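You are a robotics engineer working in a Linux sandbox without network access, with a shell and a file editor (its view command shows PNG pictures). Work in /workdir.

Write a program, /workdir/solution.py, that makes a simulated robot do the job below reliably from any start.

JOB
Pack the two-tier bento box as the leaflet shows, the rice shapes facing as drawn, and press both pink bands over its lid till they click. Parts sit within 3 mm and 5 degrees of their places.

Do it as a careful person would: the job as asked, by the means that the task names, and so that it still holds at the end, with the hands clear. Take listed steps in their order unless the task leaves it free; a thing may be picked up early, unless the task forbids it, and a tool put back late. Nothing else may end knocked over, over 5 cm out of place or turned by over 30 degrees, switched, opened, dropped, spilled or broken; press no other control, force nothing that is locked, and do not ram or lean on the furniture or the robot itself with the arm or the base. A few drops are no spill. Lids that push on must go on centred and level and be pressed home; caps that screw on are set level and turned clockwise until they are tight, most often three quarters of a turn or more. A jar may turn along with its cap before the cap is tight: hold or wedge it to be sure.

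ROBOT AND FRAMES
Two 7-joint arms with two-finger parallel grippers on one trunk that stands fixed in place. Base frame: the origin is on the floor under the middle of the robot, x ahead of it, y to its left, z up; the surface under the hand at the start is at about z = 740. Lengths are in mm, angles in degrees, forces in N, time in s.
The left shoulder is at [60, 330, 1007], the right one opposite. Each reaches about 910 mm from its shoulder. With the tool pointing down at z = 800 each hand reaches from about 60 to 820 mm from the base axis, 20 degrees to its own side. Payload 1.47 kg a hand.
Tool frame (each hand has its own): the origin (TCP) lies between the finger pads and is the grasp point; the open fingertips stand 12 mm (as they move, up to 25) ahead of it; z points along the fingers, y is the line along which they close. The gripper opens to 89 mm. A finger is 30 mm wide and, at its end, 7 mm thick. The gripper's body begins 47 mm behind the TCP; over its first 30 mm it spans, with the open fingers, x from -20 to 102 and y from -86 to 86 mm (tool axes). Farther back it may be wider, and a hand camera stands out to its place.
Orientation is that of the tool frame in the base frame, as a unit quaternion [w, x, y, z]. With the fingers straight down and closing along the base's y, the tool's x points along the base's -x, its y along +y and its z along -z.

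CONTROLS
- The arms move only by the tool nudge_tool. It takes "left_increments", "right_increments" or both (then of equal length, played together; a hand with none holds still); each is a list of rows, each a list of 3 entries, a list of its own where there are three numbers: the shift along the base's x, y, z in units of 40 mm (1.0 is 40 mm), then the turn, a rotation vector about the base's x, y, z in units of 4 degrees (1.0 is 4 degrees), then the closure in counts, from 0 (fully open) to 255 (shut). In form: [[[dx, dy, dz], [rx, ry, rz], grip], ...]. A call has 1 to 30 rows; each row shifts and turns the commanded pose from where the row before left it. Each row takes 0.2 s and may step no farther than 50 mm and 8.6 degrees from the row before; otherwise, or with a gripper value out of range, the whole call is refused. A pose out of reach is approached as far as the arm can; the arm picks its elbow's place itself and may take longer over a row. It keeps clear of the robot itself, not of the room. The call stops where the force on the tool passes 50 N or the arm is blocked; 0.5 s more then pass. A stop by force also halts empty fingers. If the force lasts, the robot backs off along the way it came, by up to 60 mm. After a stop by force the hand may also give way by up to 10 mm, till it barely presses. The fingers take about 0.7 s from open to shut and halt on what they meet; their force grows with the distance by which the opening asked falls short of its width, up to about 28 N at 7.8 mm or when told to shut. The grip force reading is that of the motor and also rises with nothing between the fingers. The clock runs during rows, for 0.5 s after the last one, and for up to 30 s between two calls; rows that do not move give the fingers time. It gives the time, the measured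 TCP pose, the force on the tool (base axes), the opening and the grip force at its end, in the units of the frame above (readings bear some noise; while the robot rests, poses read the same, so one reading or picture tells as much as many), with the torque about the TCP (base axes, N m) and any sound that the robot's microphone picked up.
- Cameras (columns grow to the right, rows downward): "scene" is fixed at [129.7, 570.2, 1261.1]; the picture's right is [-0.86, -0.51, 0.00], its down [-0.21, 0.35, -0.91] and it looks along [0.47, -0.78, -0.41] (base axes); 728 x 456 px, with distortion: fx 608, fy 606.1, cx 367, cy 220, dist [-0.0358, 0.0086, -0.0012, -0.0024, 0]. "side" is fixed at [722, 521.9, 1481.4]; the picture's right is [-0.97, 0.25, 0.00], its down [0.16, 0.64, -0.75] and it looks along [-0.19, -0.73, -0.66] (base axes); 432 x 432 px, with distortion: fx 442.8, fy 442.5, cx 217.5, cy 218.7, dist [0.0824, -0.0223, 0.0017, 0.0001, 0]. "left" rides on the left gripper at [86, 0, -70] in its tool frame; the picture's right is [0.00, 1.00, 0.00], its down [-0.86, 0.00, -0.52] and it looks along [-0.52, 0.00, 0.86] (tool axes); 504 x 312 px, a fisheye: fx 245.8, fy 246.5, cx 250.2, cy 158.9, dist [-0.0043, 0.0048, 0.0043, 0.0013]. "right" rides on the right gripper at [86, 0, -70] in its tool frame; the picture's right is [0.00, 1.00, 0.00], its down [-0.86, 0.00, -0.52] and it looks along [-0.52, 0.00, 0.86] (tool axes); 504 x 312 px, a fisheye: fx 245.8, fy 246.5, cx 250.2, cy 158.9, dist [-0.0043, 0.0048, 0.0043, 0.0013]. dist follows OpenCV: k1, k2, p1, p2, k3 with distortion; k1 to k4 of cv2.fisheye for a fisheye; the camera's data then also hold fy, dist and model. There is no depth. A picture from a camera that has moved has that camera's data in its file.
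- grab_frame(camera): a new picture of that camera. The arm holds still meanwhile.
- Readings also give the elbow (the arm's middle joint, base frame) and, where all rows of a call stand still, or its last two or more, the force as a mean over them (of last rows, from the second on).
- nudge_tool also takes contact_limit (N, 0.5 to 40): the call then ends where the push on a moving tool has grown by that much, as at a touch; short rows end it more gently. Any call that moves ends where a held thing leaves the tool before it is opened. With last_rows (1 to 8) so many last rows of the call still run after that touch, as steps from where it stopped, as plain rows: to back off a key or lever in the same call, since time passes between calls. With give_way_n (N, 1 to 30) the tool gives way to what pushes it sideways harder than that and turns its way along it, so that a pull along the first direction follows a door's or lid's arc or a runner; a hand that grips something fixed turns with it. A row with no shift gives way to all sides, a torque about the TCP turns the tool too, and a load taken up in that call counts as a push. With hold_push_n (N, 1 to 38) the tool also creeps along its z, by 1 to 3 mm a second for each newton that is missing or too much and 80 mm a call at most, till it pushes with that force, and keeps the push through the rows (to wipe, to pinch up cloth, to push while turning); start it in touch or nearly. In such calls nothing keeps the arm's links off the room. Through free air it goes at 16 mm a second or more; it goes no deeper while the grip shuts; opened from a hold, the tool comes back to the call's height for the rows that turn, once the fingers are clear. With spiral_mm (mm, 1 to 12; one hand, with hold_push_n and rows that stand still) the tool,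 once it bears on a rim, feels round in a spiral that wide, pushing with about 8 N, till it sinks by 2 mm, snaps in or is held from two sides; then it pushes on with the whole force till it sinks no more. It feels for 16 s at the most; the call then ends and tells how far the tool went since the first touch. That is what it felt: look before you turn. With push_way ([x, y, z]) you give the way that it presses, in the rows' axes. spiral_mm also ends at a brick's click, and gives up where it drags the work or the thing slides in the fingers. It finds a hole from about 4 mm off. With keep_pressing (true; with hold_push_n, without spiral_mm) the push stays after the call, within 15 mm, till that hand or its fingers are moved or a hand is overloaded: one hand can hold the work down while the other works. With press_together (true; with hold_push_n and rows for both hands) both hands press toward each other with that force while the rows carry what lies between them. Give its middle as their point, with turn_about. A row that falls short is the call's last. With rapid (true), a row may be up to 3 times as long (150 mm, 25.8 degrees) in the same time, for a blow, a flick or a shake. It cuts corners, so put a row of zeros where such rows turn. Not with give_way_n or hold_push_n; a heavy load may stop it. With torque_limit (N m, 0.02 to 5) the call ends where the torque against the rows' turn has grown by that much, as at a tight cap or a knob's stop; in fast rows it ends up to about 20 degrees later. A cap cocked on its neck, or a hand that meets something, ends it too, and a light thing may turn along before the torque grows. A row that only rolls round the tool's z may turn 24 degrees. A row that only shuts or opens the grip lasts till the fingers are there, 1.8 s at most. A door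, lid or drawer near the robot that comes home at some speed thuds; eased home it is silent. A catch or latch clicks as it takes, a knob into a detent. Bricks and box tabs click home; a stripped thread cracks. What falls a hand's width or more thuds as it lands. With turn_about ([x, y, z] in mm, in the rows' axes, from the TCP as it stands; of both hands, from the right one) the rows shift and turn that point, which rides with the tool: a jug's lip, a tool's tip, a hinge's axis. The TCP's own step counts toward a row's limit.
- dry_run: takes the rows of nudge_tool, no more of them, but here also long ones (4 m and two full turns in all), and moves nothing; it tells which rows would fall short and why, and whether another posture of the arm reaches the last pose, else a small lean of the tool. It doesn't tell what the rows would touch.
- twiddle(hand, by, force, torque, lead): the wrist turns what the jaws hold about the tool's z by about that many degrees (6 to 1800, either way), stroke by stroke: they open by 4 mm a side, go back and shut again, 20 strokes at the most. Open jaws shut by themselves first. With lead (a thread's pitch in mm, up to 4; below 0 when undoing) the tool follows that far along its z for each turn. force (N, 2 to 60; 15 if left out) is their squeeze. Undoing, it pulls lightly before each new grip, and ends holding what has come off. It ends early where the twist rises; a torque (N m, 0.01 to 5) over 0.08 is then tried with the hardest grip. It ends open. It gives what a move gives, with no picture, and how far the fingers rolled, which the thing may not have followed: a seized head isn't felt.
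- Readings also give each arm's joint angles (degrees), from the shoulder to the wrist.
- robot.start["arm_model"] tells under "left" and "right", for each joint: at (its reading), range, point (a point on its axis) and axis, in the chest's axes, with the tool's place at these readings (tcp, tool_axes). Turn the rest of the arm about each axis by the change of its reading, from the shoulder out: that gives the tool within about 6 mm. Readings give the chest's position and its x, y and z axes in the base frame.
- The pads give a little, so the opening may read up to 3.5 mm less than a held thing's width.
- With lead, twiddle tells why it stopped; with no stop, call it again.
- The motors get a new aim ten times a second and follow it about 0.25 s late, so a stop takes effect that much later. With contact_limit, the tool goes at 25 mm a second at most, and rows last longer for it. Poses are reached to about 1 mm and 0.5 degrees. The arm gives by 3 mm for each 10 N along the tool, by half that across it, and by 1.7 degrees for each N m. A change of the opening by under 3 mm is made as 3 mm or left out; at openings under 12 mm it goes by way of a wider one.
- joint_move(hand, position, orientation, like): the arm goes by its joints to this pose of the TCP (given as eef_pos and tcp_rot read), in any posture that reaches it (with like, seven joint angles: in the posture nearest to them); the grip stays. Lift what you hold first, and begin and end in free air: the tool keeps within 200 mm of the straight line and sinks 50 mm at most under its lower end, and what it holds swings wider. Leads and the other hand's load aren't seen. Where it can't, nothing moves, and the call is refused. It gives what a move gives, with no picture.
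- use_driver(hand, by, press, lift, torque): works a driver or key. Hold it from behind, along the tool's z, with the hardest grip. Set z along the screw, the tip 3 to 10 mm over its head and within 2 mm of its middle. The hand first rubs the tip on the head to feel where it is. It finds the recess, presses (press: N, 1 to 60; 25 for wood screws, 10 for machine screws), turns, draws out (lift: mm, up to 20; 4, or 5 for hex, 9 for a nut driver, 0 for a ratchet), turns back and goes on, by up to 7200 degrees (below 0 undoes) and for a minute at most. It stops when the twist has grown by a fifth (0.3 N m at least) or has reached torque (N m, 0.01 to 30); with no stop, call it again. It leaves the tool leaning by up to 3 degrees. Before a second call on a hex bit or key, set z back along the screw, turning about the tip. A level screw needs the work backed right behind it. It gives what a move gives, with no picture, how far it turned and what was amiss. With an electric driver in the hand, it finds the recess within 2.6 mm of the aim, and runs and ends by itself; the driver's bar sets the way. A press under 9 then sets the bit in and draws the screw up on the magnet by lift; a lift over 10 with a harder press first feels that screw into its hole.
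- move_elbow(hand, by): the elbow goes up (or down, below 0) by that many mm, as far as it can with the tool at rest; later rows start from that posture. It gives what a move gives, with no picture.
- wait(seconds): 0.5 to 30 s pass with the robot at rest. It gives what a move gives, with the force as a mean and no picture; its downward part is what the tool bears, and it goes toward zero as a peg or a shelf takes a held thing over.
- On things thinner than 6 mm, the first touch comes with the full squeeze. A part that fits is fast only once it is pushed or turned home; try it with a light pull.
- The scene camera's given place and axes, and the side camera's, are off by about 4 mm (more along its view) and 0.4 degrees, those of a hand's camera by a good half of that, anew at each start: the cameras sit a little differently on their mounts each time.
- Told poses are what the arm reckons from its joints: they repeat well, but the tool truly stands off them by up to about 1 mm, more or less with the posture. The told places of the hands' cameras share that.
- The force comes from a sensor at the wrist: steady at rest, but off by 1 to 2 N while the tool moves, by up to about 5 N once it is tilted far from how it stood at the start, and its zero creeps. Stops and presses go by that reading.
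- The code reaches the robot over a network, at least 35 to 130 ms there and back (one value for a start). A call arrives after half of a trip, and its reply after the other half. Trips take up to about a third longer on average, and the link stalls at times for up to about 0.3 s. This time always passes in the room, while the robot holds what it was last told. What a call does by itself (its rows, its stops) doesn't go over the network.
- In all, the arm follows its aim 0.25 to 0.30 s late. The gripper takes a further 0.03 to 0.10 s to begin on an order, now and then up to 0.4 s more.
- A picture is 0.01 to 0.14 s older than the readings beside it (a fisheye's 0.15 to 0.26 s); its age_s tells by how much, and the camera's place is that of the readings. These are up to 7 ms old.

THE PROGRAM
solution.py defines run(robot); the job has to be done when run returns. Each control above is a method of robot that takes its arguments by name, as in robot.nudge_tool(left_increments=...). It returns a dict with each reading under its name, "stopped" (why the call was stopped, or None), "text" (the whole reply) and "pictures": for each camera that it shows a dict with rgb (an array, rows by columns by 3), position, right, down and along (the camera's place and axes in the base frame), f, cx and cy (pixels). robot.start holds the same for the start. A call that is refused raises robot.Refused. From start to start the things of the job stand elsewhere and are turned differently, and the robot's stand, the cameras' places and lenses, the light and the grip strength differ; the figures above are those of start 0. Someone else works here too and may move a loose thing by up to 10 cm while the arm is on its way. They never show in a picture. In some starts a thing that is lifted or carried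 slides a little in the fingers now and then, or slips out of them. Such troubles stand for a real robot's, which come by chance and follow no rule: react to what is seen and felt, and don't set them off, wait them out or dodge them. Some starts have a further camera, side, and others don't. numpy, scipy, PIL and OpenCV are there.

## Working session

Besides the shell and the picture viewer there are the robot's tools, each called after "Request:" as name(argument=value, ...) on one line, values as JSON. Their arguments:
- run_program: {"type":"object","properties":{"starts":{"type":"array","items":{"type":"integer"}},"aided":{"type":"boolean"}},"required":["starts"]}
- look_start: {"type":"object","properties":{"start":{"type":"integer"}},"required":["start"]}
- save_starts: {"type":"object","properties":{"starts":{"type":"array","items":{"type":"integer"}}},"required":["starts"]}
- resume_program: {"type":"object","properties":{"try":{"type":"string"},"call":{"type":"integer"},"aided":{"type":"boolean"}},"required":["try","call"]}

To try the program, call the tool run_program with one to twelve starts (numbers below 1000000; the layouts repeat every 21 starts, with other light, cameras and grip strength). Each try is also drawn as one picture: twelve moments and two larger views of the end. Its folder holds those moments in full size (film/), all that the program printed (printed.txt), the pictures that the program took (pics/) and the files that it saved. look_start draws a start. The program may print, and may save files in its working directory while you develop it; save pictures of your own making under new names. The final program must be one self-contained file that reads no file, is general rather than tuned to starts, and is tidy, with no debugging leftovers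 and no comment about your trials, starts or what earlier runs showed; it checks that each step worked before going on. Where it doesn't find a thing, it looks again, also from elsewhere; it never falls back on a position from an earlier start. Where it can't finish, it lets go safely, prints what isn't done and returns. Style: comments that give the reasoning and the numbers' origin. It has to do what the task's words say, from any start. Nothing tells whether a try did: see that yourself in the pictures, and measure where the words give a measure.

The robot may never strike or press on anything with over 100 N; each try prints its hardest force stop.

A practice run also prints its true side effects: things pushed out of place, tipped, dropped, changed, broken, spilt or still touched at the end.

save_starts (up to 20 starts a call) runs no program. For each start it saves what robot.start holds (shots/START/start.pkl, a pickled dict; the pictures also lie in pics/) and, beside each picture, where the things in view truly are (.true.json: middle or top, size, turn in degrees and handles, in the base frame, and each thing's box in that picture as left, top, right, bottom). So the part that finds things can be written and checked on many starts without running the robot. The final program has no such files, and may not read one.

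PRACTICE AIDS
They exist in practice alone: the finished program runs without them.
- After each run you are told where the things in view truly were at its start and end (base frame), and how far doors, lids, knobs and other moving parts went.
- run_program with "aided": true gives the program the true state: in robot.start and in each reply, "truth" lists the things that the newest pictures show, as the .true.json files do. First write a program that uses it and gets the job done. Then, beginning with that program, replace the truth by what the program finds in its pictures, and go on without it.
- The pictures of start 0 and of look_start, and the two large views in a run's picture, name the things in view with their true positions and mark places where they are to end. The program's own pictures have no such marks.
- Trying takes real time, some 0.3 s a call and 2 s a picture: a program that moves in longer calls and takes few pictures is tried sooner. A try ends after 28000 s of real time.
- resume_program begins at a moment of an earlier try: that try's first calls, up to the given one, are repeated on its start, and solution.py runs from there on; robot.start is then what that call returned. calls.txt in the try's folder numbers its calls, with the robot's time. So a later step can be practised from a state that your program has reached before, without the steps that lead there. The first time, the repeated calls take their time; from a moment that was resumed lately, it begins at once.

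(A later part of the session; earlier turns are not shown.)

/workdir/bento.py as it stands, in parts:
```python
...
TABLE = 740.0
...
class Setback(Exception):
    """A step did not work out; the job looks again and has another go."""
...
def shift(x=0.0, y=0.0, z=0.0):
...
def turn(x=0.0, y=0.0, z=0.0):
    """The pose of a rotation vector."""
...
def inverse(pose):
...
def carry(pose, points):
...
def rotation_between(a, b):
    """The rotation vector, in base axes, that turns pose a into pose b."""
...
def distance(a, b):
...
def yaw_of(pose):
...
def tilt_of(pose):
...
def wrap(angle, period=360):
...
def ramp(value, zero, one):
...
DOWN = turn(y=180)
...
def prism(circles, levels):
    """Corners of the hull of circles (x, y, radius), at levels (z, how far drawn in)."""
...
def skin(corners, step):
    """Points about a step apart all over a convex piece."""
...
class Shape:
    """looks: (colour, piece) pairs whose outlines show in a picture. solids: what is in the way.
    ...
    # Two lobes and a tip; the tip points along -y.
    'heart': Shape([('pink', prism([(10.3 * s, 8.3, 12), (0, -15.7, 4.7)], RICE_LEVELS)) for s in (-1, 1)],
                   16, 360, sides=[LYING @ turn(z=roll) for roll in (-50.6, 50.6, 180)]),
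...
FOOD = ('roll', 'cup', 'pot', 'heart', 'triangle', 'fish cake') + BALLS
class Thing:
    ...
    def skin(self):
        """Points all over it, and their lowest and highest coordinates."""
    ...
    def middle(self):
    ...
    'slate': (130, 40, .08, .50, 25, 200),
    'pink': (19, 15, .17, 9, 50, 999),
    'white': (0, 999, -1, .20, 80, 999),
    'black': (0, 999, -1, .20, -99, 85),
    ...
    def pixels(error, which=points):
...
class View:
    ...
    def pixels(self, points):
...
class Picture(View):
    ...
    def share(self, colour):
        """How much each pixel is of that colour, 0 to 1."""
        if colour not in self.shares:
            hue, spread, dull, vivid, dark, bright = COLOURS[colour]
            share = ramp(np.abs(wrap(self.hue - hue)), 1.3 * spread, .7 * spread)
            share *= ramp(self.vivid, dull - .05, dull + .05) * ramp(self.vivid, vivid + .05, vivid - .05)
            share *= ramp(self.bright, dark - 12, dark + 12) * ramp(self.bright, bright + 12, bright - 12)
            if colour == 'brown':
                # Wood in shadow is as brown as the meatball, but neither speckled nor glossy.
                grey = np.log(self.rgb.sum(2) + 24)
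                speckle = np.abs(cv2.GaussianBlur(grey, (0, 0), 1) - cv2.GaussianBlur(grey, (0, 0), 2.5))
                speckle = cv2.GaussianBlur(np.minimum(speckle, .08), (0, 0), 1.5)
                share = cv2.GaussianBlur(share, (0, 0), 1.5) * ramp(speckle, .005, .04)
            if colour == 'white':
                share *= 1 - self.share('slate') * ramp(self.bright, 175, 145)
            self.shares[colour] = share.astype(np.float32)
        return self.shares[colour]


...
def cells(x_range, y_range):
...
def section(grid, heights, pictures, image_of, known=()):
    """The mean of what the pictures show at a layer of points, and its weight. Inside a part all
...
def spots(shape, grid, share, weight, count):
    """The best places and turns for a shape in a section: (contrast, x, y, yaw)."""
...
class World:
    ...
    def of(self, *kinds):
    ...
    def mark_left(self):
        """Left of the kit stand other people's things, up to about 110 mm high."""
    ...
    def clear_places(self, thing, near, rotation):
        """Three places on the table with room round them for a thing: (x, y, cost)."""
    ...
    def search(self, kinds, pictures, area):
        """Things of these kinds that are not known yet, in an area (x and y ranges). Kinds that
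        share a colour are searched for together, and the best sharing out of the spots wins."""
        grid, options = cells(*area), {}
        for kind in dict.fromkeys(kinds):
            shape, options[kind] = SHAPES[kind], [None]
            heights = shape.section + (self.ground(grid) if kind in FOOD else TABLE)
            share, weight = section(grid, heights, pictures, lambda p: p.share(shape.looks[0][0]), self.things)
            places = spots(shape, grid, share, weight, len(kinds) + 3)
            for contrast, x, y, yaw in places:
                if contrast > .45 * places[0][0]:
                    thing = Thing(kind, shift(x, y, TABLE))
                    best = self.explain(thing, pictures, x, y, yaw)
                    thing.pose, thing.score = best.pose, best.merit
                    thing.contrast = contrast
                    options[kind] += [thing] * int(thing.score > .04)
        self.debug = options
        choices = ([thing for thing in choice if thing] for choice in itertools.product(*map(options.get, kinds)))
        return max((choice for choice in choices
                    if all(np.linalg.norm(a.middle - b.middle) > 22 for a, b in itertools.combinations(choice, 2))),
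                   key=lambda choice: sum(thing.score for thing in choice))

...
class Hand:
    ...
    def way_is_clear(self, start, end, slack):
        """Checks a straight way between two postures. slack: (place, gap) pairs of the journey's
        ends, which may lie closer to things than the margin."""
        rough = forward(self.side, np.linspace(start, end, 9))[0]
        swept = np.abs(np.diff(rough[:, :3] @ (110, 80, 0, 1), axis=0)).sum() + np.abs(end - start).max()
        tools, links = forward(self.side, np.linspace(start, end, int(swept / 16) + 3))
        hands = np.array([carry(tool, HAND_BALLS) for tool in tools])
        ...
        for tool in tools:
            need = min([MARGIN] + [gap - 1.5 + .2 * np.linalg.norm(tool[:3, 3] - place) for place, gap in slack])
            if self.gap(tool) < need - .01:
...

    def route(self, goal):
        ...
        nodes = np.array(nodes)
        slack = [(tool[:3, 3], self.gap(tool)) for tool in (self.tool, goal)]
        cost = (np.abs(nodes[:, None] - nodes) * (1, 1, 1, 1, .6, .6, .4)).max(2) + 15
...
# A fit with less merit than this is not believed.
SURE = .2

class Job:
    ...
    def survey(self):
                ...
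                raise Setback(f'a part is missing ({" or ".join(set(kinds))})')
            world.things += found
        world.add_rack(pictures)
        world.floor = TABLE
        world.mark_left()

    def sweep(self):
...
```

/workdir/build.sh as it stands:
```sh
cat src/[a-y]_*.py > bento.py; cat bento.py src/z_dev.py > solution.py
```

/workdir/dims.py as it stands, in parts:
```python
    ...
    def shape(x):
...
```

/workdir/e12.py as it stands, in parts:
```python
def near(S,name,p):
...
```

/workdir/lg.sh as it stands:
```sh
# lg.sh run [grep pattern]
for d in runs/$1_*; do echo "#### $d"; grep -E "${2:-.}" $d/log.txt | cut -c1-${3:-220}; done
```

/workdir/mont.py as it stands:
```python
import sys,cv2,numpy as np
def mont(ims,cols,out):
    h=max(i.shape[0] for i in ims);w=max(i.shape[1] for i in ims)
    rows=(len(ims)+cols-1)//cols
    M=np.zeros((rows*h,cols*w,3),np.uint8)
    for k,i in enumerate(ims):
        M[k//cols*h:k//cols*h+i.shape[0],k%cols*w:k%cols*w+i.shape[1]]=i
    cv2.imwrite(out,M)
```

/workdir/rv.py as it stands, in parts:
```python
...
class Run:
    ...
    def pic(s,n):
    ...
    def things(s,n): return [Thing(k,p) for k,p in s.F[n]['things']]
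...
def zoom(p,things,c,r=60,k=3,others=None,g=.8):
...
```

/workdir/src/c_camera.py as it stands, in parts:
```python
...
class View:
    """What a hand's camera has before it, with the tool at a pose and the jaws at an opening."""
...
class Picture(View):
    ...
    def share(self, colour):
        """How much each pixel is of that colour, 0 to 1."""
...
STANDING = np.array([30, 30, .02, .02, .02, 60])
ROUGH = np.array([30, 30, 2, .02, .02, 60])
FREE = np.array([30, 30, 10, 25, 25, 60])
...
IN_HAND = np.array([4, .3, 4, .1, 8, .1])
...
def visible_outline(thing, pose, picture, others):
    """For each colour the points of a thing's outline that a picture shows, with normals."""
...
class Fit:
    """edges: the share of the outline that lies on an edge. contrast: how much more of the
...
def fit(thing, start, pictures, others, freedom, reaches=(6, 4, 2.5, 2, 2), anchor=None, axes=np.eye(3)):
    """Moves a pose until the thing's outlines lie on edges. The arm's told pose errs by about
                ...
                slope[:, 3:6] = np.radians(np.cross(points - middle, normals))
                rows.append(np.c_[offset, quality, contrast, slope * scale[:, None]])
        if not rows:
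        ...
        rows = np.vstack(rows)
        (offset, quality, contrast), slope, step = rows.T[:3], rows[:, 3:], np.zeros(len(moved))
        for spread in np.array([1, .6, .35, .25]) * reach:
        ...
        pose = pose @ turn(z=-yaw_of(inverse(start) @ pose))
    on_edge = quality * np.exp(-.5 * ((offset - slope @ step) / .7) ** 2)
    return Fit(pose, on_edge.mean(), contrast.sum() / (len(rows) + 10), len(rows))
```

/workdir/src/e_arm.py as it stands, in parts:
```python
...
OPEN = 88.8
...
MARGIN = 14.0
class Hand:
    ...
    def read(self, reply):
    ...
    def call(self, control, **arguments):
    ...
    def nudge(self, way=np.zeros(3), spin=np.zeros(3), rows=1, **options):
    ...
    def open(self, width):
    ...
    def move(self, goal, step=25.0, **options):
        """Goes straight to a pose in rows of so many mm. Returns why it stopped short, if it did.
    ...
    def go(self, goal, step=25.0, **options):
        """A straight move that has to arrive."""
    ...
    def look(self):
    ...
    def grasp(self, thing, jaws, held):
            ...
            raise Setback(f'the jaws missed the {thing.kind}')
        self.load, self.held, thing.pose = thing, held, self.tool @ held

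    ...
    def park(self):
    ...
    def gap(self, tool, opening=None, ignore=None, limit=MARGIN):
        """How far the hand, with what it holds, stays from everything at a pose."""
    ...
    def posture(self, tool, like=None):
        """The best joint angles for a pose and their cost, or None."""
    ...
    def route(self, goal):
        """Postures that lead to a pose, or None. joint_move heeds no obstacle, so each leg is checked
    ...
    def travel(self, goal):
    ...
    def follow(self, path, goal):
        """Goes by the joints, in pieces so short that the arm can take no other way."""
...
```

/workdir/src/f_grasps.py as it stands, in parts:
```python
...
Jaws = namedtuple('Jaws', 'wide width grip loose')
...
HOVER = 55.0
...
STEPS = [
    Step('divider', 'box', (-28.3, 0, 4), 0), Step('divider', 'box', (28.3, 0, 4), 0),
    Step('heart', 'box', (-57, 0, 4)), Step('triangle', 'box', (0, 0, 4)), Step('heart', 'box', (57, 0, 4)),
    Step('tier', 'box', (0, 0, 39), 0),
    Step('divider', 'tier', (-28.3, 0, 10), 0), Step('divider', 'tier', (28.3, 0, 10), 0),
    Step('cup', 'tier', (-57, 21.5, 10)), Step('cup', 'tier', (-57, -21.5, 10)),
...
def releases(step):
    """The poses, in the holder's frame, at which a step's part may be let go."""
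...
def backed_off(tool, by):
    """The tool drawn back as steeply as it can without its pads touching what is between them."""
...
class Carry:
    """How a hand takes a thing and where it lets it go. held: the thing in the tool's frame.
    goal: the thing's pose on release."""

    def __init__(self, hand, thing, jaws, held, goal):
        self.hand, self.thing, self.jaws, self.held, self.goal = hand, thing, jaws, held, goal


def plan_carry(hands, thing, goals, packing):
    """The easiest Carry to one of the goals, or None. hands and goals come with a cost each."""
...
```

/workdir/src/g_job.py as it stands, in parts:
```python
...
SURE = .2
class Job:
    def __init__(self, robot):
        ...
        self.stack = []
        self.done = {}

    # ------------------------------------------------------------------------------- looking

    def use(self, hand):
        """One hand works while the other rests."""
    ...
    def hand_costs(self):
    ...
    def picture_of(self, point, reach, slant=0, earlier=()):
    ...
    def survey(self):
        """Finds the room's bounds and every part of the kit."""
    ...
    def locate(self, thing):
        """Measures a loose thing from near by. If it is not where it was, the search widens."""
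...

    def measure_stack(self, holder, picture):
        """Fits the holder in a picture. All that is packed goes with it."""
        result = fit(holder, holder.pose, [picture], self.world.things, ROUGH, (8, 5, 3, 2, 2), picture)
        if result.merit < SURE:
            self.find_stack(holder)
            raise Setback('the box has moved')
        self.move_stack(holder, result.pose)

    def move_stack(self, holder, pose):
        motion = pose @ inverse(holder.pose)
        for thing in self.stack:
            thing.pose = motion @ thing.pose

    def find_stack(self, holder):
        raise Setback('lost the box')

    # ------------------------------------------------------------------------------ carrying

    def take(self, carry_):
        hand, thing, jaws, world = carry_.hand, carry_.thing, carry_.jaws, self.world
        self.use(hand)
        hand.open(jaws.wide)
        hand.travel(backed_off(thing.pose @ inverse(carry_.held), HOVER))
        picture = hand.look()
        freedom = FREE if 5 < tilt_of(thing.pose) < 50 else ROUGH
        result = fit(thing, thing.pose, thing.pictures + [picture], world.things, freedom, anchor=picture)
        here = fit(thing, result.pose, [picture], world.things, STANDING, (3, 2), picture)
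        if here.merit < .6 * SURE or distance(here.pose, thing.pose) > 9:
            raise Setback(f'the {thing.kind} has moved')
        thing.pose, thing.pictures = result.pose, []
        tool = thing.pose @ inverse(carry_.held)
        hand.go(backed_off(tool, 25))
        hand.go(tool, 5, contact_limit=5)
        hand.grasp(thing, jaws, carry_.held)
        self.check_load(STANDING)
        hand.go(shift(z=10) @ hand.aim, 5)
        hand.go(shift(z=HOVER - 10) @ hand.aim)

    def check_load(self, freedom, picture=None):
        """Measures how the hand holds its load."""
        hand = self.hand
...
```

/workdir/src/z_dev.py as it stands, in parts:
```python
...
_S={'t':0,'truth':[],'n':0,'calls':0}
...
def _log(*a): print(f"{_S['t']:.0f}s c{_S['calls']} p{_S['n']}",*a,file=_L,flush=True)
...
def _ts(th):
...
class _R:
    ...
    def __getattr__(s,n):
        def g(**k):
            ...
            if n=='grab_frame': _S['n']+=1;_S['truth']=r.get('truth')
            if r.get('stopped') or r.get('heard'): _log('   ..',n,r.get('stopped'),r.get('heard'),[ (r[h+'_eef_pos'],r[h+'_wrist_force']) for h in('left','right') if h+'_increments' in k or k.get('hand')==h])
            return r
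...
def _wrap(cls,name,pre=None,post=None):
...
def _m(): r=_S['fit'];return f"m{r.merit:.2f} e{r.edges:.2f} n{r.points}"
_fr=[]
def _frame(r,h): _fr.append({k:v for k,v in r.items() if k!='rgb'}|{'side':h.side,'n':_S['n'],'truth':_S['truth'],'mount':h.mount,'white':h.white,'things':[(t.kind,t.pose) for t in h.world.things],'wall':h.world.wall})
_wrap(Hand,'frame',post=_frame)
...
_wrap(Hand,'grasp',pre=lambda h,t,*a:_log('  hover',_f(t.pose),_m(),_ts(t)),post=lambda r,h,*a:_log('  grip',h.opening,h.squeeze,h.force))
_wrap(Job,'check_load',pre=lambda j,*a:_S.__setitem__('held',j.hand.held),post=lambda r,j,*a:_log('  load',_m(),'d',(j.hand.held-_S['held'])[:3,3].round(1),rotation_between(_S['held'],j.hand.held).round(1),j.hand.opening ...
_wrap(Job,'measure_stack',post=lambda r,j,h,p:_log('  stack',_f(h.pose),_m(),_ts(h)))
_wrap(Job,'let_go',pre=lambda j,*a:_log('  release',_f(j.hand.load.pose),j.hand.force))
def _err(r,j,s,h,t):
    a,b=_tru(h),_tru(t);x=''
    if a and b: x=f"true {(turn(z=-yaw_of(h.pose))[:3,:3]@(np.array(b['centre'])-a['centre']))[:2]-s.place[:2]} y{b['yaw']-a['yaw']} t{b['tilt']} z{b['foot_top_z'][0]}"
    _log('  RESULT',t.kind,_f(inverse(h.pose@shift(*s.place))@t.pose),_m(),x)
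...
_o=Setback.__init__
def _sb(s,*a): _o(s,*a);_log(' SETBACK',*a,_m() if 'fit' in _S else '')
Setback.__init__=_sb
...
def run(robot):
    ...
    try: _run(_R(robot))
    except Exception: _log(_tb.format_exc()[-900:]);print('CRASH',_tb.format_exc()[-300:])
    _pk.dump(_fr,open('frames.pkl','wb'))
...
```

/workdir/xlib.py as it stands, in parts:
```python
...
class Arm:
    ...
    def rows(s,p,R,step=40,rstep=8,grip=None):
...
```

View /workdir/v/a.png

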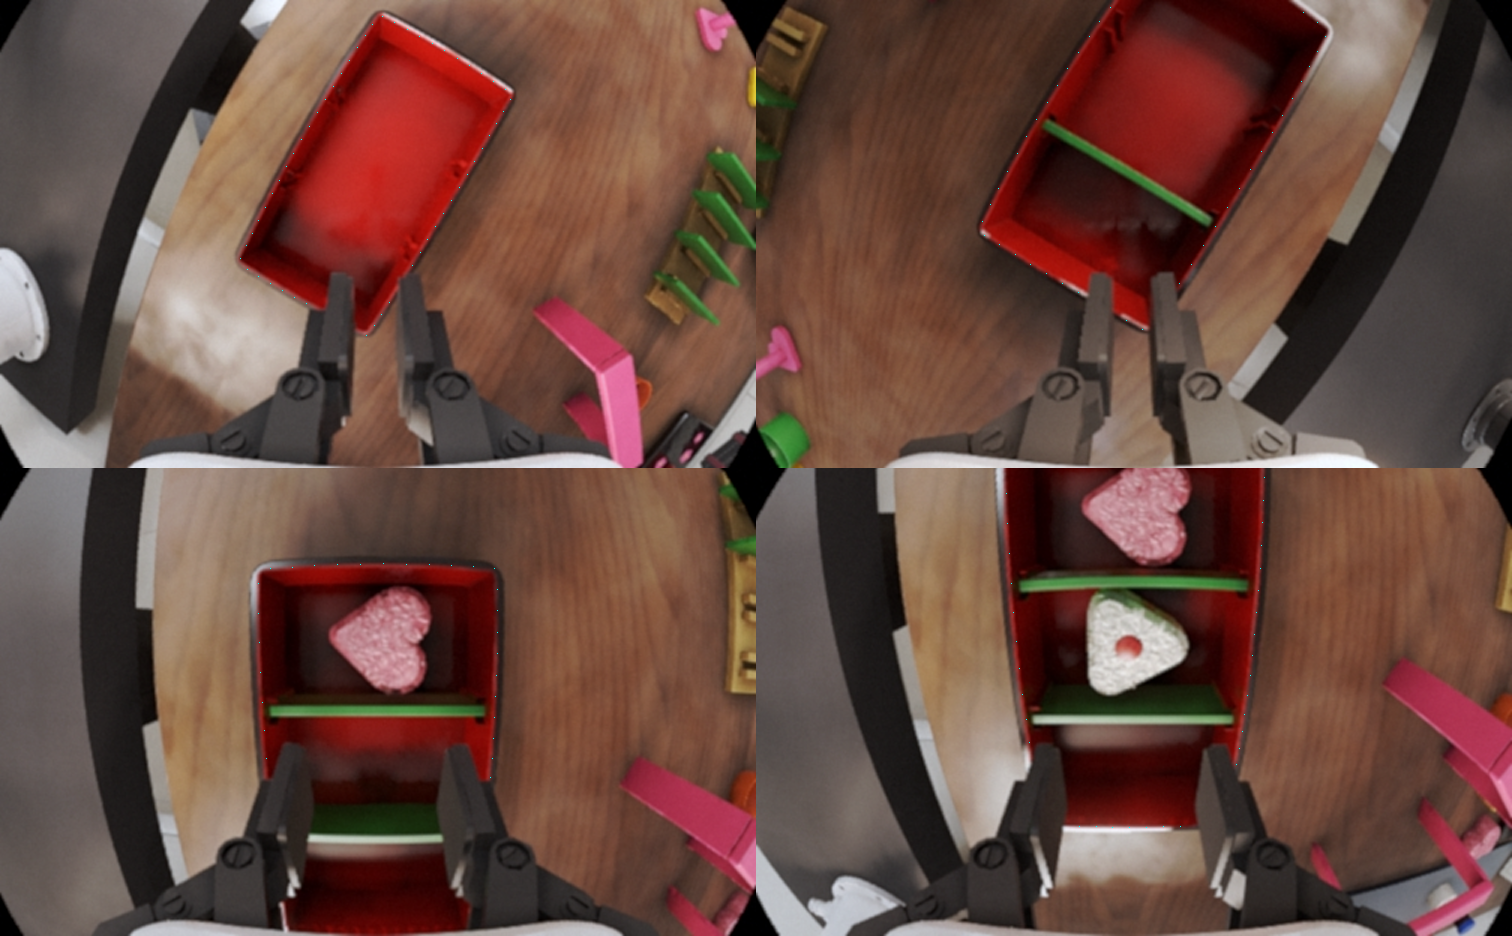

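```bash
cd /workdir && python - <<'E'
def sub(f,a,b,n=1):
    s=open(f).read(); assert a in s,(f,a); open(f,'w').write(s.replace(a,b,n))
f='src/g_job.py'
s=open(f).read()
a=s.index('    def measure_stack(')
s=s[:a]+'''    def measure_stack(self, holder, picture):
        """Fits the holder in a picture, and all that is packed goes with it. Returns whether it
        was where it had been."""
        result = fit(holder, holder.pose, [picture], self.world.things, STANDING, (8, 5, 3, 2, 2), picture)
        found = result.merit > .7 * SURE
        motion = (result.pose if found else self.find_stack(holder)) @ inverse(holder.pose)
        for thing in self.stack:
            thing.pose = motion @ thing.pose
        return found

    def find_stack(self, holder):
        """Looks down from higher up, keeping whatever the hand holds as it hangs."""
        hand, pictures = self.hand, []
        x, y = holder.pose[:2, 3]
        upright = turn(*rotation_between(np.eye(4), hand.tool))
        for aside in ((0, 0), (0, 90), (0, -90), (80, 0)):
            tool = shift(x + aside[0], y + aside[1], holder.skin[2][2] + 190) @ upright
            if path := hand.route(tool):
                hand.follow(path, tool)
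                pictures.append(hand.look())
        loose = [thing for thing in self.world.things if thing not in self.stack and thing is not hand.load]
        grid = cells((x - 210, x + 210), (y - 210, y + 210))
        red = section(grid, holder.pose[2, 3] + holder.shape.section, pictures, lambda p: p.share('red'), loose)
        # Whoever moved the box is taken not to have turned it round.
        starts = [shift(x, y, holder.pose[2, 3]) @ turn(z=wrap(yaw - yaw_of(holder.pose), 180) + yaw_of(holder.pose))
                  for _, x, y, yaw in spots(holder.shape, grid, *red, 3)]
        best = max((fit(holder, start, pictures, loose, STANDING, (12, 9, 6, 4, 2, 2)) for start in starts),
                   key=lambda result: result.merit, default=Fit(None))
        if best.merit < .5 * SURE:
            raise Setback('the box is not to be seen')
        return best.pose

    # ------------------------------------------------------------------------------ carrying

    def take(self, plan):
        hand, thing, jaws, world = plan.hand, plan.thing, plan.jaws, self.world
        self.use(hand)
        hand.open(jaws.wide)
        hand.travel(backed_off(thing.pose @ inverse(plan.held), HOVER))
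        picture = hand.look()
        freedom = FREE if 5 < tilt_of(thing.pose) < 50 else ROUGH if thing.pictures else STANDING
        result = fit(thing, thing.pose, thing.pictures + [picture], world.things, freedom, anchor=picture)
        here = fit(thing, result.pose, [picture], world.things, STANDING, (3, 2), picture)
        if here.merit < .6 * SURE or distance(here.pose, thing.pose) > 9:
            raise Setback(f'the {thing.kind} has moved')
        thing.pose, thing.pictures, self.plan = result.pose, [], plan
        tool = thing.pose @ inverse(plan.held)
        hand.go(backed_off(tool, 25))
        hand.go(tool, 5, contact_limit=5)
        hand.grasp(thing, jaws, plan.held)
        hand.go(shift(z=10) @ hand.aim, 5)
        hand.go(shift(z=HOVER - 10) @ hand.aim)

    def check_load(self, picture):
        """Sees whether the load is still held as it was taken. Returns whether it has slid."""
        hand, load = self.hand, self.hand.load
        result = fit(load, load.pose, [picture], self.world.things, IN_HAND, (12, 8, 5, 3, 3), picture,
                     hand.tool[:3, :3])
        if result.merit < .4 * SURE and hand.squeeze < 1:
            hand.load = None
            raise Setback(f'the {load.kind} has slipped out')
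        # So near the camera, and half hidden by the fingers, a fit is only good to about 2 mm.
        moved = np.linalg.norm(carry(result.pose - load.pose, load.shape.corners), axis=1).mean()
        if result.merit > .6 * SURE and moved > 2.2:
            load.pose, hand.held = result.pose, inverse(hand.tool) @ result.pose
            return True
        return False

    def let_go(self):
        hand = self.hand
        hand.load = None
        hand.open(self.plan.jaws.loose)
        hand.go(backed_off(hand.aim, 15), 5)
        hand.go(backed_off(hand.aim, HOVER - 15))

    def stands(self, thing, near, yaws):
        """Upright poses on clear parts of the table, with their costs."""
        return [(shift(x, y, TABLE + 1) @ turn(z=yaw), cost)
                for x, y, cost in self.world.clear_places(thing, near, turn(z=yaws[0])) for yaw in yaws]

    def put_down(self, goal):
        hand, thing = self.hand, self.hand.load
        hand.travel(shift(z=30) @ goal @ inverse(hand.held))
        self.check_load(hand.look())
        hand.move(goal @ inverse(hand.held), 4, contact_limit=4)
        self.let_go()
        thing.pose = shift(*thing.pose[:2, 3], TABLE) @ turn(z=yaw_of(thing.pose))

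    def set_aside(self, thing, near, yaws):
        plan = plan_carry(self.hand_costs(), thing, self.stands(thing, near, yaws), False)
        if not plan:
            raise Setback(f'no hand can take the {thing.kind}')
        self.take(plan)
        self.put_down(plan.goal)

    def recover(self):
        """Brings the hand back into free air after a setback, with its load if it still has it."""
        hand = self.hand
        hand.call('wait', seconds=.5)
        hand.aim = hand.tool
        if hand.load and hand.opening < self.plan.jaws.width - 4.5:
            hand.load = None
        if not hand.load and hand.opening < self.plan.jaws.loose and self.plan.jaws.wide > self.plan.jaws.grip:
            hand.open(self.plan.jaws.loose)
        for _ in range(6):
            if hand.gap(hand.tool) >= MARGIN or hand.move(backed_off(hand.aim, 20), 7):
                break
        if hand.load:
            self.check_load(hand.look())

    def persist(self, action, *arguments):
        """Has several goes at something."""
        for attempt in range(8):
            try:
                if attempt:
                    self.recover()
                return action(*arguments)
            except Setback as setback:
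                reason = setback
        raise reason

    # ------------------------------------------------------------------------------- packing

    def bring_box(self):
        """Where the box stands at first, only one arm may reach it, and tall parts are near."""
        box, = self.world.of('box')
        if self.hand.load:
            self.put_down(self.plan.goal)
        else:
            self.locate(box)
            self.set_aside(box, (350, -40), (-90, 90))
        # The leaflet's front is the side that faces the robot.
        box.pose = box.pose @ turn(z=180 * (yaw_of(box.pose) > 0))
        self.stack = [box]
        self.measure_stack(box, self.picture_of(box.middle, 220))

    def fetch(self, step, holder):
        """Gets a part into a hand in such a way that it can be packed."""
        thing = min((thing for thing in self.world.of(step.kind) if thing not in self.stack),
                    key=lambda thing: distance(thing.pose, holder.pose))
        goals = [(holder.pose @ pose, 0) for pose in releases(step)]
        for _ in range(3):
            self.locate(thing)
            if tilt_of(thing.pose) < 5 and (plan := plan_carry(self.hand_costs(), thing, goals, True)):
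                plan.release = inverse(holder.pose) @ plan.goal
                return self.take(plan)
            self.set_aside(thing, holder.middle[:2] + (60, -200), range(0, 360, 45))
        raise Setback(f'the {step.kind} cannot be gripped for packing')

    def vantage(self, holder, over):
        """The pose near to one over the holder from which the load hides least of its rim."""
        hand, best = self.hand, (np.inf, over)
        load = Thing(hand.load.kind, hand.load.pose)
        others = [load] + [thing for thing in self.stack if thing is not holder]
        for x, y, z in itertools.product((0, -35, -70, 35), (0, -50, 50), (0, 30)):
            tool = shift(*(turn(z=yaw_of(over @ DOWN)) @ DOWN)[:3, :3] @ (x, y, -z)) @ over
            load.pose, rows = tool @ hand.held, [np.zeros((1, 3))]
            view = View(hand.lens, tool, hand.opening, hand.mount)
            for _, points, normals in visible_outline(holder, holder.pose, view, others):
                rows.append(np.c_[normals[:, :2], np.cross(points - holder.middle, normals)[:, 2] / 70])
            # The least certain of x, y and the turn should rest on some five points.
            certain = np.linalg.eigvalsh(np.vstack(rows).T @ np.vstack(rows))[0]
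            cost = np.linalg.norm((x, y, z)) / 50 - min(certain, 5)
            if cost < best[0] and hand.gap(tool) >= MARGIN and hand.posture(tool):
                best = cost, tool
        return best[1]

    def insert(self, step, holder):
        hand, thing, release = self.hand, self.hand.load, self.plan.release
        rise = holder.skin[2][2] + 18 - (holder.pose @ release)[2, 3]
        for _ in range(3):
            hand.travel(self.vantage(holder, shift(z=rise) @ holder.pose @ release @ inverse(hand.held)))
            picture = hand.look()
            self.check_load(picture)
            if self.measure_stack(holder, picture):
                break
        tool = holder.pose @ release @ inverse(hand.held)
        hand.go(shift(z=rise) @ tool)
        hand.go(shift(z=rise - 12) @ tool, 6)
        if step.kind in FOOD:
            hand.go(tool, 4, contact_limit=4)
        else:
            hand.move(shift(z=-3) @ tool, 4, contact_limit=5)
            if hand.tool[2, 3] > tool[2, 3] + 2.5:
                raise Setback(f'the {step.kind} does not go in')
        if step.kind == 'band':
            self.press_band()
        self.let_go()
        thing.pose = holder.pose @ shift(*step.place) @ turn(z=yaw_of(release))
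        self.stack.append(thing)
        self.done[step] = thing

    def press_band(self):
        hand = self.hand
        for force in (15, 25, 32, 38):
            if hand.nudge(rows=8, hold_push_n=force).get('heard'):
                break
        hand.aim = hand.tool

    def error_of(self, step, holder, thing):
        """How far a part is from its place in mm, and by how much it is turned or tilted."""
        picture = self.picture_of(thing.middle, 130 + thing.shape.radius)
        self.measure_stack(holder, picture)
        result = fit(thing, thing.pose, [picture], self.world.things, STANDING, (8, 5, 3, 2, 2), picture)
        thing.pose = result.pose
        off = inverse(holder.pose @ shift(*step.place)) @ result.pose
        return np.linalg.norm(off[:2, 3]), abs(wrap(yaw_of(off), thing.shape.repeat or 1e-6))

    def pack(self, step):
        holder, = self.world.of(step.holder)
        if step not in self.done:
            if self.hand.load and self.plan.release is None:
                self.put_down(self.plan.goal)
            if not self.hand.load:
                self.fetch(step, holder)
            self.insert(step, holder)
        if step.kind in FOOD or step.kind == 'divider':
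            self.error_of(step, holder, self.done[step])
        else:
            top = self.world.of('lid' if step.kind == 'band' else step.kind)[0]
            self.measure_stack(top, self.picture_of(top.middle, 230))


def run(robot):
    job = Job(robot)
    job.survey()
    job.persist(job.bring_box)
    for step in STEPS:
        job.persist(job.pack, step)
    job.hand.park()
'''
s=s.replace("        self.done = {}\n","        self.done = {}\n        # The carry that was begun last.\n        self.plan = Carry(self.hand, None, Jaws(OPEN, 0, 0, 0), None, None)\n")
open(f,'w').write(s)
sub('src/f_grasps.py','''goal: the thing's pose on release."""''','''goal: the thing's pose on release. release: the same in its holder's frame, if it is packed."""''')
sub('src/f_grasps.py',"hand, thing, jaws, held, goal\n\n","hand, thing, jaws, held, goal\n        self.release = None\n\n")
sub('src/e_arm.py',"""        self.load, self.held, thing.pose = thing, held, self.tool @ held""","""        # The pads centre the thing and turn it square to them; along them it stays where it stood.
        x, _, z = carry(inverse(self.tool), thing.middle) - carry(held, thing.shape.middle)
        self.load, self.held = thing, shift(x, 0, z) @ held""")
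sub('src/c_camera.py',"rows.append(np.c_[offset, quality, contrast, slope * scale[:, None]])","rows.append(np.c_[offset, quality, contrast, scale, slope * scale[:, None]])")
sub('src/c_camera.py',"(offset, quality, contrast), slope, step = rows.T[:3], rows[:, 3:], np.zeros(len(moved))","(offset, quality, contrast, scale), slope, step = rows.T[:4], rows[:, 4:], np.zeros(len(moved))")
sub('src/c_camera.py',"((offset - slope @ step) / .7) ** 2)","((offset - slope @ step) / np.maximum(.7, .5 * scale)) ** 2)")
f='src/z_dev.py'
sub(f,"""_wrap(Job,'check_load',pre=lambda j,*a:_S.__setitem__('held',j.hand.held),post=lambda r,j,*a:_log('  load',_m(),'d',(j.hand.held-_S['held'])[:3,3].round(1),rotation_between(_S['held'],j.hand.held).round(1),j.hand.opening,j.hand.squeeze,_ts(j.hand.load)))""",
"""def _ld(r,j,*a):
    h=inverse(j.hand.tool)@_S['fit'].pose;m=j.hand.load.shape.middle
    _log('  load','SLID' if r else '',_m(),'d',(carry(h,m)-carry(_S['held'],m)).round(1),rotation_between(_S['held'],h).round(1)[1],j.hand.opening,j.hand.squeeze,_ts(j.hand.load))
_wrap(Job,'check_load',pre=lambda j,*a:_S.__setitem__('held',j.hand.held),post=_ld)""")
sub(f,"post=lambda r,j,h,p:_log('  stack',","post=lambda r,j,h,p:_log('  stack','' if r else 'MOVED',")
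sub(f,"r.get('stopped'),r.get('heard')","(r.get('stopped') or '').replace('; the commanded pose now lies on the row\\'s line, as far along as the tool got','').replace('the force on the tool changed by as much as was asked','touch'),r.get('heard') or ''")
sub(f,"print('CRASH',_tb.format_exc()[-300:])","print('CRASH',_tb.format_exc()[-100:])")
sub(f,"""x=f"true {(turn(z=-yaw_of(h.pose))[:3,:3]@(np.array(b['centre'])-a['centre']))[:2]-s.place[:2]}""","""x=f"true {(turn(z=-yaw_of(h.pose))[:3,:3]@(np.array(b['centre'])-a['centre']-(t.kind=='triangle')*4.1*turn(z=b['yaw'])[:3,1]))[:2]-s.place[:2]}""")
E
sh build.sh; python -c "import bento"
```

```text
(no output)
```

Request:
run_program(starts=[12,0], aided=true)

```text
start 12: the program ran to its end; ended at 407 s after 292 calls; force stops 0; side effects: press heart plunger was pushed out of place; picture: runs/026_start12/film.png
truly, at the start (base frame, mm): bento box middle [464.0, 36.0, 762.0], turned -180.0 degrees; upper bento tier middle [789.0, 164.0, 766.0], turned 175.0 degrees; bento lid middle [801.0, -148.0, 760.0], turned -91.0 degrees; green divider middle [620.0, 145.0, 764.0], turned -90.0 degrees; green divider middle [620.0, 105.0, 764.0], turned -90.0 degrees; green divider middle [620.0, 65.0, 764.0], turned -90.0 degrees; green divider middle [620.0, 25.0, 764.0], turned -90.0 degrees; heart onigiri middle [561.0, -265.0, 762.0], turned -113.0 degrees; heart onigiri middle [707.0, -218.0, 753.0], turned 57.0 degrees; triangle onigiri middle [605.0, -377.0, 762.0], turned 109.0 degrees; orange food cup middle [641.0, -74.0, 750.0], turned 65.0 degrees; omelette roll middle [678.0, -147.0, 753.0], turned -118.0 degrees; orange food cup middle [652.0, -454.0, 755.0], turned -92.0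 degrees; omelette roll middle [506.0, -441.0, 758.0], turned -163.0 degrees; cherry tomato middle [744.0, -416.0, 761.0], turned -71.0 degrees; meatball middle [460.0, -312.0, 752.0], turned 158.0 degrees
truly, at the end (base frame, mm): bento box middle [342.0, -33.0, 763.0], turned 89.0 degrees; upper bento tier middle [789.0, 164.0, 766.0], turned 175.0 degrees; bento lid middle [801.0, -148.0, 760.0], turned -91.0 degrees; green divider middle [620.0, 145.0, 764.0], turned -90.0 degrees; green divider middle [620.0, 105.0, 764.0], turned -90.0 degrees; green divider middle [342.0, -61.0, 761.0], turned -91.0 degrees; green divider middle [343.0, -4.0, 760.0], turned -91.0 degrees; heart onigiri middle [561.0, -265.0, 762.0], turned -113.0 degrees; heart onigiri middle [707.0, -218.0, 753.0], turned 57.0 degrees; triangle onigiri middle [605.0, -377.0, 762.0], turned 109.0 degrees; orange food cup middle [641.0, -74.0, 750.0], turned 65.0 degrees; omelette roll middle [678.0, -147.0, 753.0], turned -118.0 degrees; orange food cup middle [652.0, -454.0, 755.0], turned -92.0 degrees; omelette roll middle [506.0, -441.0, 758.0], turned -163.0 degrees; cherry tomato middle [744.0, -416.0, 761.0], turned -71.0 degrees; meatball middle [460.0, -312.0, 752.0], turned 158.0 degrees
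CRASH  raise Setback(f'no hand can take the {thing.kind}')
<run_path>.Setback: no hand can take the heart

end 407s calls 292 pics 56 real 295

start 0: the program ran to its end; ended at 409 s after 297 calls; force stops 0; side effects: none; picture: runs/026_start0/film.png
truly, at the start (base frame, mm): bento box middle [670.0, -225.0, 763.0], turned -90.0 degrees; upper bento tier middle [762.0, 23.0, 766.0], turned 99.0 degrees; bento lid middle [794.0, -211.0, 760.0], turned -90.0 degrees; green divider middle [504.0, 0.0, 764.0], turned -82.0 degrees; green divider middle [509.0, -39.0, 764.0], turned -82.0 degrees; green divider middle [515.0, -79.0, 764.0], turned -82.0 degrees; green divider middle [520.0, -119.0, 764.0], turned -82.0 degrees; heart onigiri middle [647.0, -405.0, 762.0], turned 13.0 degrees; heart onigiri middle [379.0, -505.0, 753.0], turned -75.0 degrees; triangle onigiri middle [527.0, -314.0, 753.0], turned -70.0 degrees; orange food cup middle [371.0, -341.0, 750.0], turned 97.0 degrees; omelette roll middle [649.0, -483.0, 762.0], turned -76.0 degrees; orange food cup middle [752.0, -361.0, 759.0], turned -114.0 degrees; omelette roll middle [536.0, -462.0, 762.0], turned -120.0 degrees; cherry tomato middle [447.0, -453.0, 752.0], turned -81.0 degrees; meatball middle [743.0, -566.0, 752.0], turned -60.0 degrees
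truly, at the end (base frame, mm): bento box middle [341.0, -31.0, 762.0], turned -91.0 degrees; upper bento tier middle [762.0, 23.0, 766.0], turned 99.0 degrees; bento lid middle [794.0, -211.0, 760.0], turned -90.0 degrees; green divider middle [342.0, -3.0, 760.0], turned -91.0 degrees; green divider middle [341.0, -60.0, 760.0], turned -91.0 degrees; green divider middle [515.0, -79.0, 764.0], turned -82.0 degrees; green divider middle [520.0, -119.0, 764.0], turned -82.0 degrees; heart onigiri middle [647.0, -405.0, 762.0], turned 13.0 degrees; heart onigiri middle [342.0, 26.0, 757.0], turned -91.0 degrees; triangle onigiri middle [527.0, -314.0, 753.0], turned -70.0 degrees; orange food cup middle [371.0, -341.0, 750.0], turned 97.0 degrees; omelette roll middle [649.0, -483.0, 762.0], turned -76.0 degrees; orange food cup middle [752.0, -361.0, 759.0], turned -114.0 degrees; omelette roll middle [536.0, -462.0, 762.0], turned -120.0 degrees; cherry tomato middle [447.0, -453.0, 752.0], turned -81.0 degrees; meatball middle [743.0, -566.0, 752.0], turned -60.0 degrees
CRASH in take
    raise Setback(f'the {thing.kind} has moved')
<run_path>.Setback: the triangle has moved

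end 409s calls 297 pics 61 real 296
```

```bash
cd /workdir && sed -n '/== heart/,$p' runs/026_start12/log.txt | cut -c1-190 | head -30; echo; sed -n '/== triangle/,$p' runs/026_start0/log.txt | cut -c1-190 | head -12; grep -h "\.\. " runs/026*/log.txt | cut -c1-200
```

```text
176s c131 p27 == heart (-57, 0, 4)
192s c141 p29  locate heart 535.3,270.8,740.0 y-99.6 t0.0 m0.29 | true [707.0, -218.0, 753.0] y57.0 t0 err [-171.7  488.8    0.1] dy-156.6
192s c141 p29  take left 534.3,264.7,773.0 y80.4 t15.0 (54, 40.7, 38.5, 47)
206s c150 p30    .. nudge_tool stopped in row 6 (left hand): touch  [([533.6, 264.2, 781.0], [-0.7, -0.2, 0.7])]
206s c150 p30  SETBACK the left hand did not get there (stopped in row 6 (left hand): the force on the tool changed by as much as was asked; the commanded pose now lies on the row's line, as
208s c152 p30 == heart (-57, 0, 4)
220s c162 p32  locate heart 535.3,270.8,740.0 y-99.3 t0.0 m0.30 | true [707.0, -218.0, 753.0] y57.0 t0 err [-171.7  488.8    0.1] dy-156.3
220s c162 p32  take left 534.3,264.7,773.0 y80.7 t15.0 (54, 40.7, 38.5, 47)
232s c170 p33    .. nudge_tool stopped in row 6 (left hand): touch  [([533.4, 264.3, 781.0], [-0.5, -0.3, 0.7])]
232s c170 p33  SETBACK the left hand did not get there (stopped in row 6 (left hand): the force on the tool changed by as much as was asked; the commanded pose now lies on the row's line, as
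234s c172 p33 == heart (-57, 0, 4)
248s c182 p35  locate heart 535.3,270.6,740.0 y-99.7 t0.0 m0.30 | true [707.0, -218.0, 753.0] y57.0 t0 err [-171.7  488.6    0.1] dy-156.7
248s c182 p35  take left 534.2,264.5,773.0 y80.3 t15.0 (54, 40.7, 38.5, 47)
259s c189 p36    .. nudge_tool stopped in row 5 (left hand): touch  [([534.9, 264.2, 780.9], [-0.7, -0.2, 0.8])]
259s c189 p36  SETBACK the left hand did not get there (stopped in row 5 (left hand): the force on the tool changed by as much as was asked; the commanded pose now lies on the row's line, as
262s c191 p36 == heart (-57, 0, 4)
274s c201 p38  locate heart 535.9,270.7,740.0 y-99.8 t0.0 m0.29 | true [707.0, -218.0, 753.0] y57.0 t0 err [-171.1  488.7    0.1] dy-156.8
274s c201 p38  take left 534.8,264.6,773.0 y80.2 t15.0 (54, 40.7, 38.5, 47)
285s c208 p39    .. nudge_tool stopped in row 5 (left hand): touch  [([535.0, 264.0, 781.1], [-0.7, 0.3, 0.8])]
285s c208 p39  SETBACK the left hand did not get there (stopped in row 5 (left hand): the force on the tool changed by as much as was asked; the commanded pose now lies on the row's line, as
288s c210 p39 == heart (-57, 0, 4)
300s c220 p41  locate heart 535.8,270.6,740.0 y-99.8 t0.0 m0.29 | true [707.0, -218.0, 753.0] y57.0 t0 err [-171.2  488.6    0.1] dy-156.8
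300s c220 p41  take left 534.8,264.5,773.0 y80.2 t15.0 (54, 40.7, 38.5, 47)
312s c227 p42    .. nudge_tool stopped in row 6 (left hand): touch  [([534.5, 264.4, 781.0], [-0.1, -0.6, 0.3])]
312s c227 p42  SETBACK the left hand did not get there (stopped in row 6 (left hand): the force on the tool changed by as much as was asked; the commanded pose now lies on the row's line, as
314s c229 p42 == heart (-57, 0, 4)
326s c238 p44  locate heart 535.5,270.9,740.0 y-100.6 t0.0 m0.25 | true [707.0, -218.0, 753.0] y57.0 t0 err [-171.5  488.9    0.1] dy-157.6
326s c238 p44  take left 534.4,264.9,773.0 y79.4 t15.0 (54, 40.7, 38.5, 47)
334s c242 p45  SETBACK the heart has moved m0.00 e0.02 n83
335s c243 p45 == heart (-57, 0, 4)

289s c203 p38 == triangle (0, 0, 4)
301s c212 p40  locate triangle 523.0,-316.2,740.0 y50.3 t0.0 m0.49 | true [527.0, -314.0, 753.0] y-70.0 t0 err [-4.  -2.2  0.2] dy0.3
301s c212 p40  take right 526.8,-314.7,773.8 y110.3 t0.0 (55, 41.6, 39.4, 48)
302s c213 p40  SETBACK the right arm has no free way m0.16 e0.28 n130
305s c215 p40 == triangle (0, 0, 4)
313s c222 p42  locate triangle 522.8,-316.6,740.0 y50.0 t0.0 m0.42 | true [527.0, -314.0, 753.0] y-70.0 t0 err [-4.2 -2.6  0.2] dy0.0
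313s c222 p42  take right 526.6,-315.2,773.8 y110.0 t0.0 (55, 41.6, 39.4, 48)
316s c225 p43  SETBACK the triangle has moved m0.08 e0.36 n72
318s c226 p43 == triangle (0, 0, 4)
326s c233 p45  locate triangle 522.9,-316.6,740.0 y170.0 t0.0 m0.41 | true [527.0, -314.0, 753.0] y-70.0 t0 err [-4.1 -2.6  0.2] dy0.0
326s c233 p45  take right 526.8,-315.2,773.8 y110.0 t0.0 (55, 41.6, 39.4, 48)
332s c237 p46  SETBACK the triangle has moved m0.06 e0.33 n72
169s c125 p26    .. nudge_tool stopped in row 13 (right hand): touch  [([342.1, -60.8, 789.7], [0.0, -0.2, 0.5])]
206s c150 p30    .. nudge_tool stopped in row 6 (left hand): touch  [([533.6, 264.2, 781.0], [-0.7, -0.2, 0.7])]
232s c170 p33    .. nudge_tool stopped in row 6 (left hand): touch  [([533.4, 264.3, 781.0], [-0.5, -0.3, 0.7])]
259s c189 p36    .. nudge_tool stopped in row 5 (left hand): touch  [([534.9, 264.2, 780.9], [-0.7, -0.2, 0.8])]
285s c208 p39    .. nudge_tool stopped in row 5 (left hand): touch  [([535.0, 264.0, 781.1], [-0.7, 0.3, 0.8])]
312s c227 p42    .. nudge_tool stopped in row 6 (left hand): touch  [([534.5, 264.4, 781.0], [-0.1, -0.6, 0.3])]
```

```bash
cd /workdir && python - <<'E'
from rv import *
ims=[]
R=Run('026_0')
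for n in (41,42,43,46):
    p=R.pic(n);T=R.things(n);t=[t for t in T if t.kind=='triangle'][0]
    c=p.pixels(t.middle);ims.append(zoom(p,[t],c,50,2.5,T))
    u=p.pixels(carry(t.pose,np.array([[0,12,26],[10,-7,26],[-10,-7,26]]))).astype(int);print(n,p.hue[u[:,1],u[:,0]],p.vivid[u[:,1],u[:,0]]*100,p.bright[u[:,1],u[:,0]])
R=Run('026_12')
for n in (28,29):
    p=R.pic(n);T=R.things(n);t=max([t for t in T if t.kind=='heart'],key=lambda t:t.pose[1,3])
    c=p.pixels(t.middle);ims.append(zoom(p,[t],c,50,2.5,T))
    u=p.pixels(carry(t.pose,np.array([[0,-12,10],[10,9,10],[-10,9,10]]))).astype(int);print(n,p.hue[u[:,1],u[:,0]],p.vivid[u[:,1],u[:,0]]*100,p.bright[u[:,1],u[:,0]])
R=Run('025')
for n in (31,45):
    p=R.pic(n);T=R.things(n);t=min([t for t in T if t.kind=='heart'],key=lambda t:distance(t.pose,p.tool))
    c=p.pixels(t.middle);ims.append(zoom(p,[t],c,50,2.5,T))
    u=p.pixels(carry(t.pose,np.array([[0,-12,26],[10,9,26],[-10,9,26]]))).astype(int);print(n,p.hue[u[:,1],u[:,0]],p.vivid[u[:,1],u[:,0]]*100,p.bright[u[:,1],u[:,0]])
mont(ims,4,'v/a.png')
E
grep survey runs/026*/log.txt | cut -c20-400
```

```text
41 [-53.9 -60.1 -53.5] [2.4 4.8 2.5] [184.9 168.6 184.2]
42 [-55.6 -71.7 -57.4] [2.1 3.2 2.7] [193.5 191.7 190.9]
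43 [-57.6 -43.8 -47.6] [1.6 2.5 1.4] [195.7 189.3 195.8]
46 [-72.3 -63.6 -60.9] [2.6 1.4 2.7] [189.3 188.7 187.6]
28 [28.2 27.5 28.2] [54.8 71.1 61.9] [229.7 214.3 230.3]
29 [21.9 19.5 25.5] [24.  42.6 54.9] [215.3 200.6 197.3]
31 [14.1 14.5 16. ] [36.4 53.1 46.7] [200.5 186.1 194. ]
45 [11.9 14.9 13.2] [46.4 50.7 38.5] [195.  192.  199.1]
.txt:53s c43 p12 survey wall -583.0 leaf [ 862. -439.] tray:0.48 box:0.61 tier:0.66 lid:0.40 band:0.64 band:0.63 divider:0.41 divider:0.53 divider:0.49 divider:0.41 roll:0.88 roll:0.85 pot:0.75 heart:0.66 heart:0.61 triangle:0.56 fish cake:0.63 cup:0.82 cup:0.72 tomato:0.74 meatball:0.29 rack:0.00
g.txt:50s c44 p12 survey wall -481.0 leaf [ 866. -335.] tray:0.34 box:0.51 tier:0.61 lid:0.47 band:0.70 band:0.62 divider:0.45 divider:0.67 divider:0.50 divider:0.47 roll:0.61 roll:0.61 pot:0.69 heart:0.53 heart:0.48 triangle:0.64 fish cake:0.67 cup:0.78 cup:0.68 tomato:0.89 meatball:0.10 rack:0.00
```

View /workdir/v/a.png

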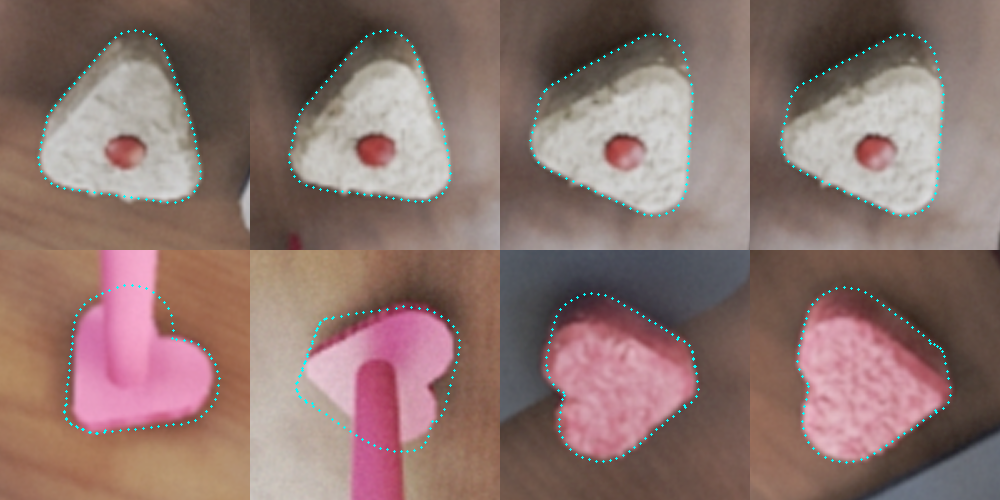

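```bash
cd /workdir && cat > ed.py <<'E'
def sub(f,a,b,n=1):
    f='src/'+{'a':'a_base','b':'b_shapes','c':'c_camera','d':'d_world','e':'e_arm','f':'f_grasps','g':'g_job','z':'z_dev'}[f]+'.py'
    s=open(f).read(); assert a in s,(f,a); open(f,'w').write(s.replace(a,b,n))
E
python - <<'E'
from ed import sub
sub('c',"    'pink': (19, 15, .17, 9, 50, 999),","    'pink': (19, 15, .17, 9, 50, 999),\n    'rose': (12, 13, .17, .9, 40, 999),")
sub('b',"Shape([('pink', prism([(10.3","Shape([('rose', prism([(10.3")
sub('c',"'white': (0, 999, -1, .20, 80, 999)","'white': (0, 999, -1, .24, 80, 999)")
sub('c',"                share *= 1 - self.share('slate') * ramp(self.bright, 175, 145)","                # Glare makes the wood and the tray pale too, but seldom quite as pale.\n                share *= ramp(self.vivid, .35, .07) * (1 - self.share('slate') * ramp(self.bright, 175, 145))")
sub('d',"thing.pose, thing.score = best.pose, best.merit\n","# Other people's things on the left include some that look much like food.\n                    thing.pose, thing.score = best.pose, best.merit * (.4 if kind in FOOD and y > self.left else 1)\n")
sub('g',"            world.things += found\n","            world.things += found\n            world.mark_left()\n")
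sub('g',"        world.floor = TABLE\n        world.mark_left()\n","        world.floor = TABLE\n        world.mark_left()\n")
sub('g',"if here.merit < .6 * SURE or","if here.edges < .14 or")
sub('g',"SURE = .2","SURE = .16")
sub('e',"gap - 1.5 + .2 * np.linalg.norm(tool[:3, 3] - place)","gap - 1.5 + .15 * np.linalg.norm(tool[:2, 3] - place)")
sub('e',"slack = [(tool[:3, 3], self.gap(tool))","slack = [(tool[:2, 3], self.gap(tool))")
sub('z',"'side':h.side,","'side':h.side,'joints':h.joints,'left':h.world.left,")
sub('z',"_log(' SETBACK',*a,","_log(' SETBACK',a[0][:60],")
sub('g',"for attempt in range(8):","for attempt in range(4):")
E
sh build.sh; python -c "import bento"
```

```text
(no output)
```

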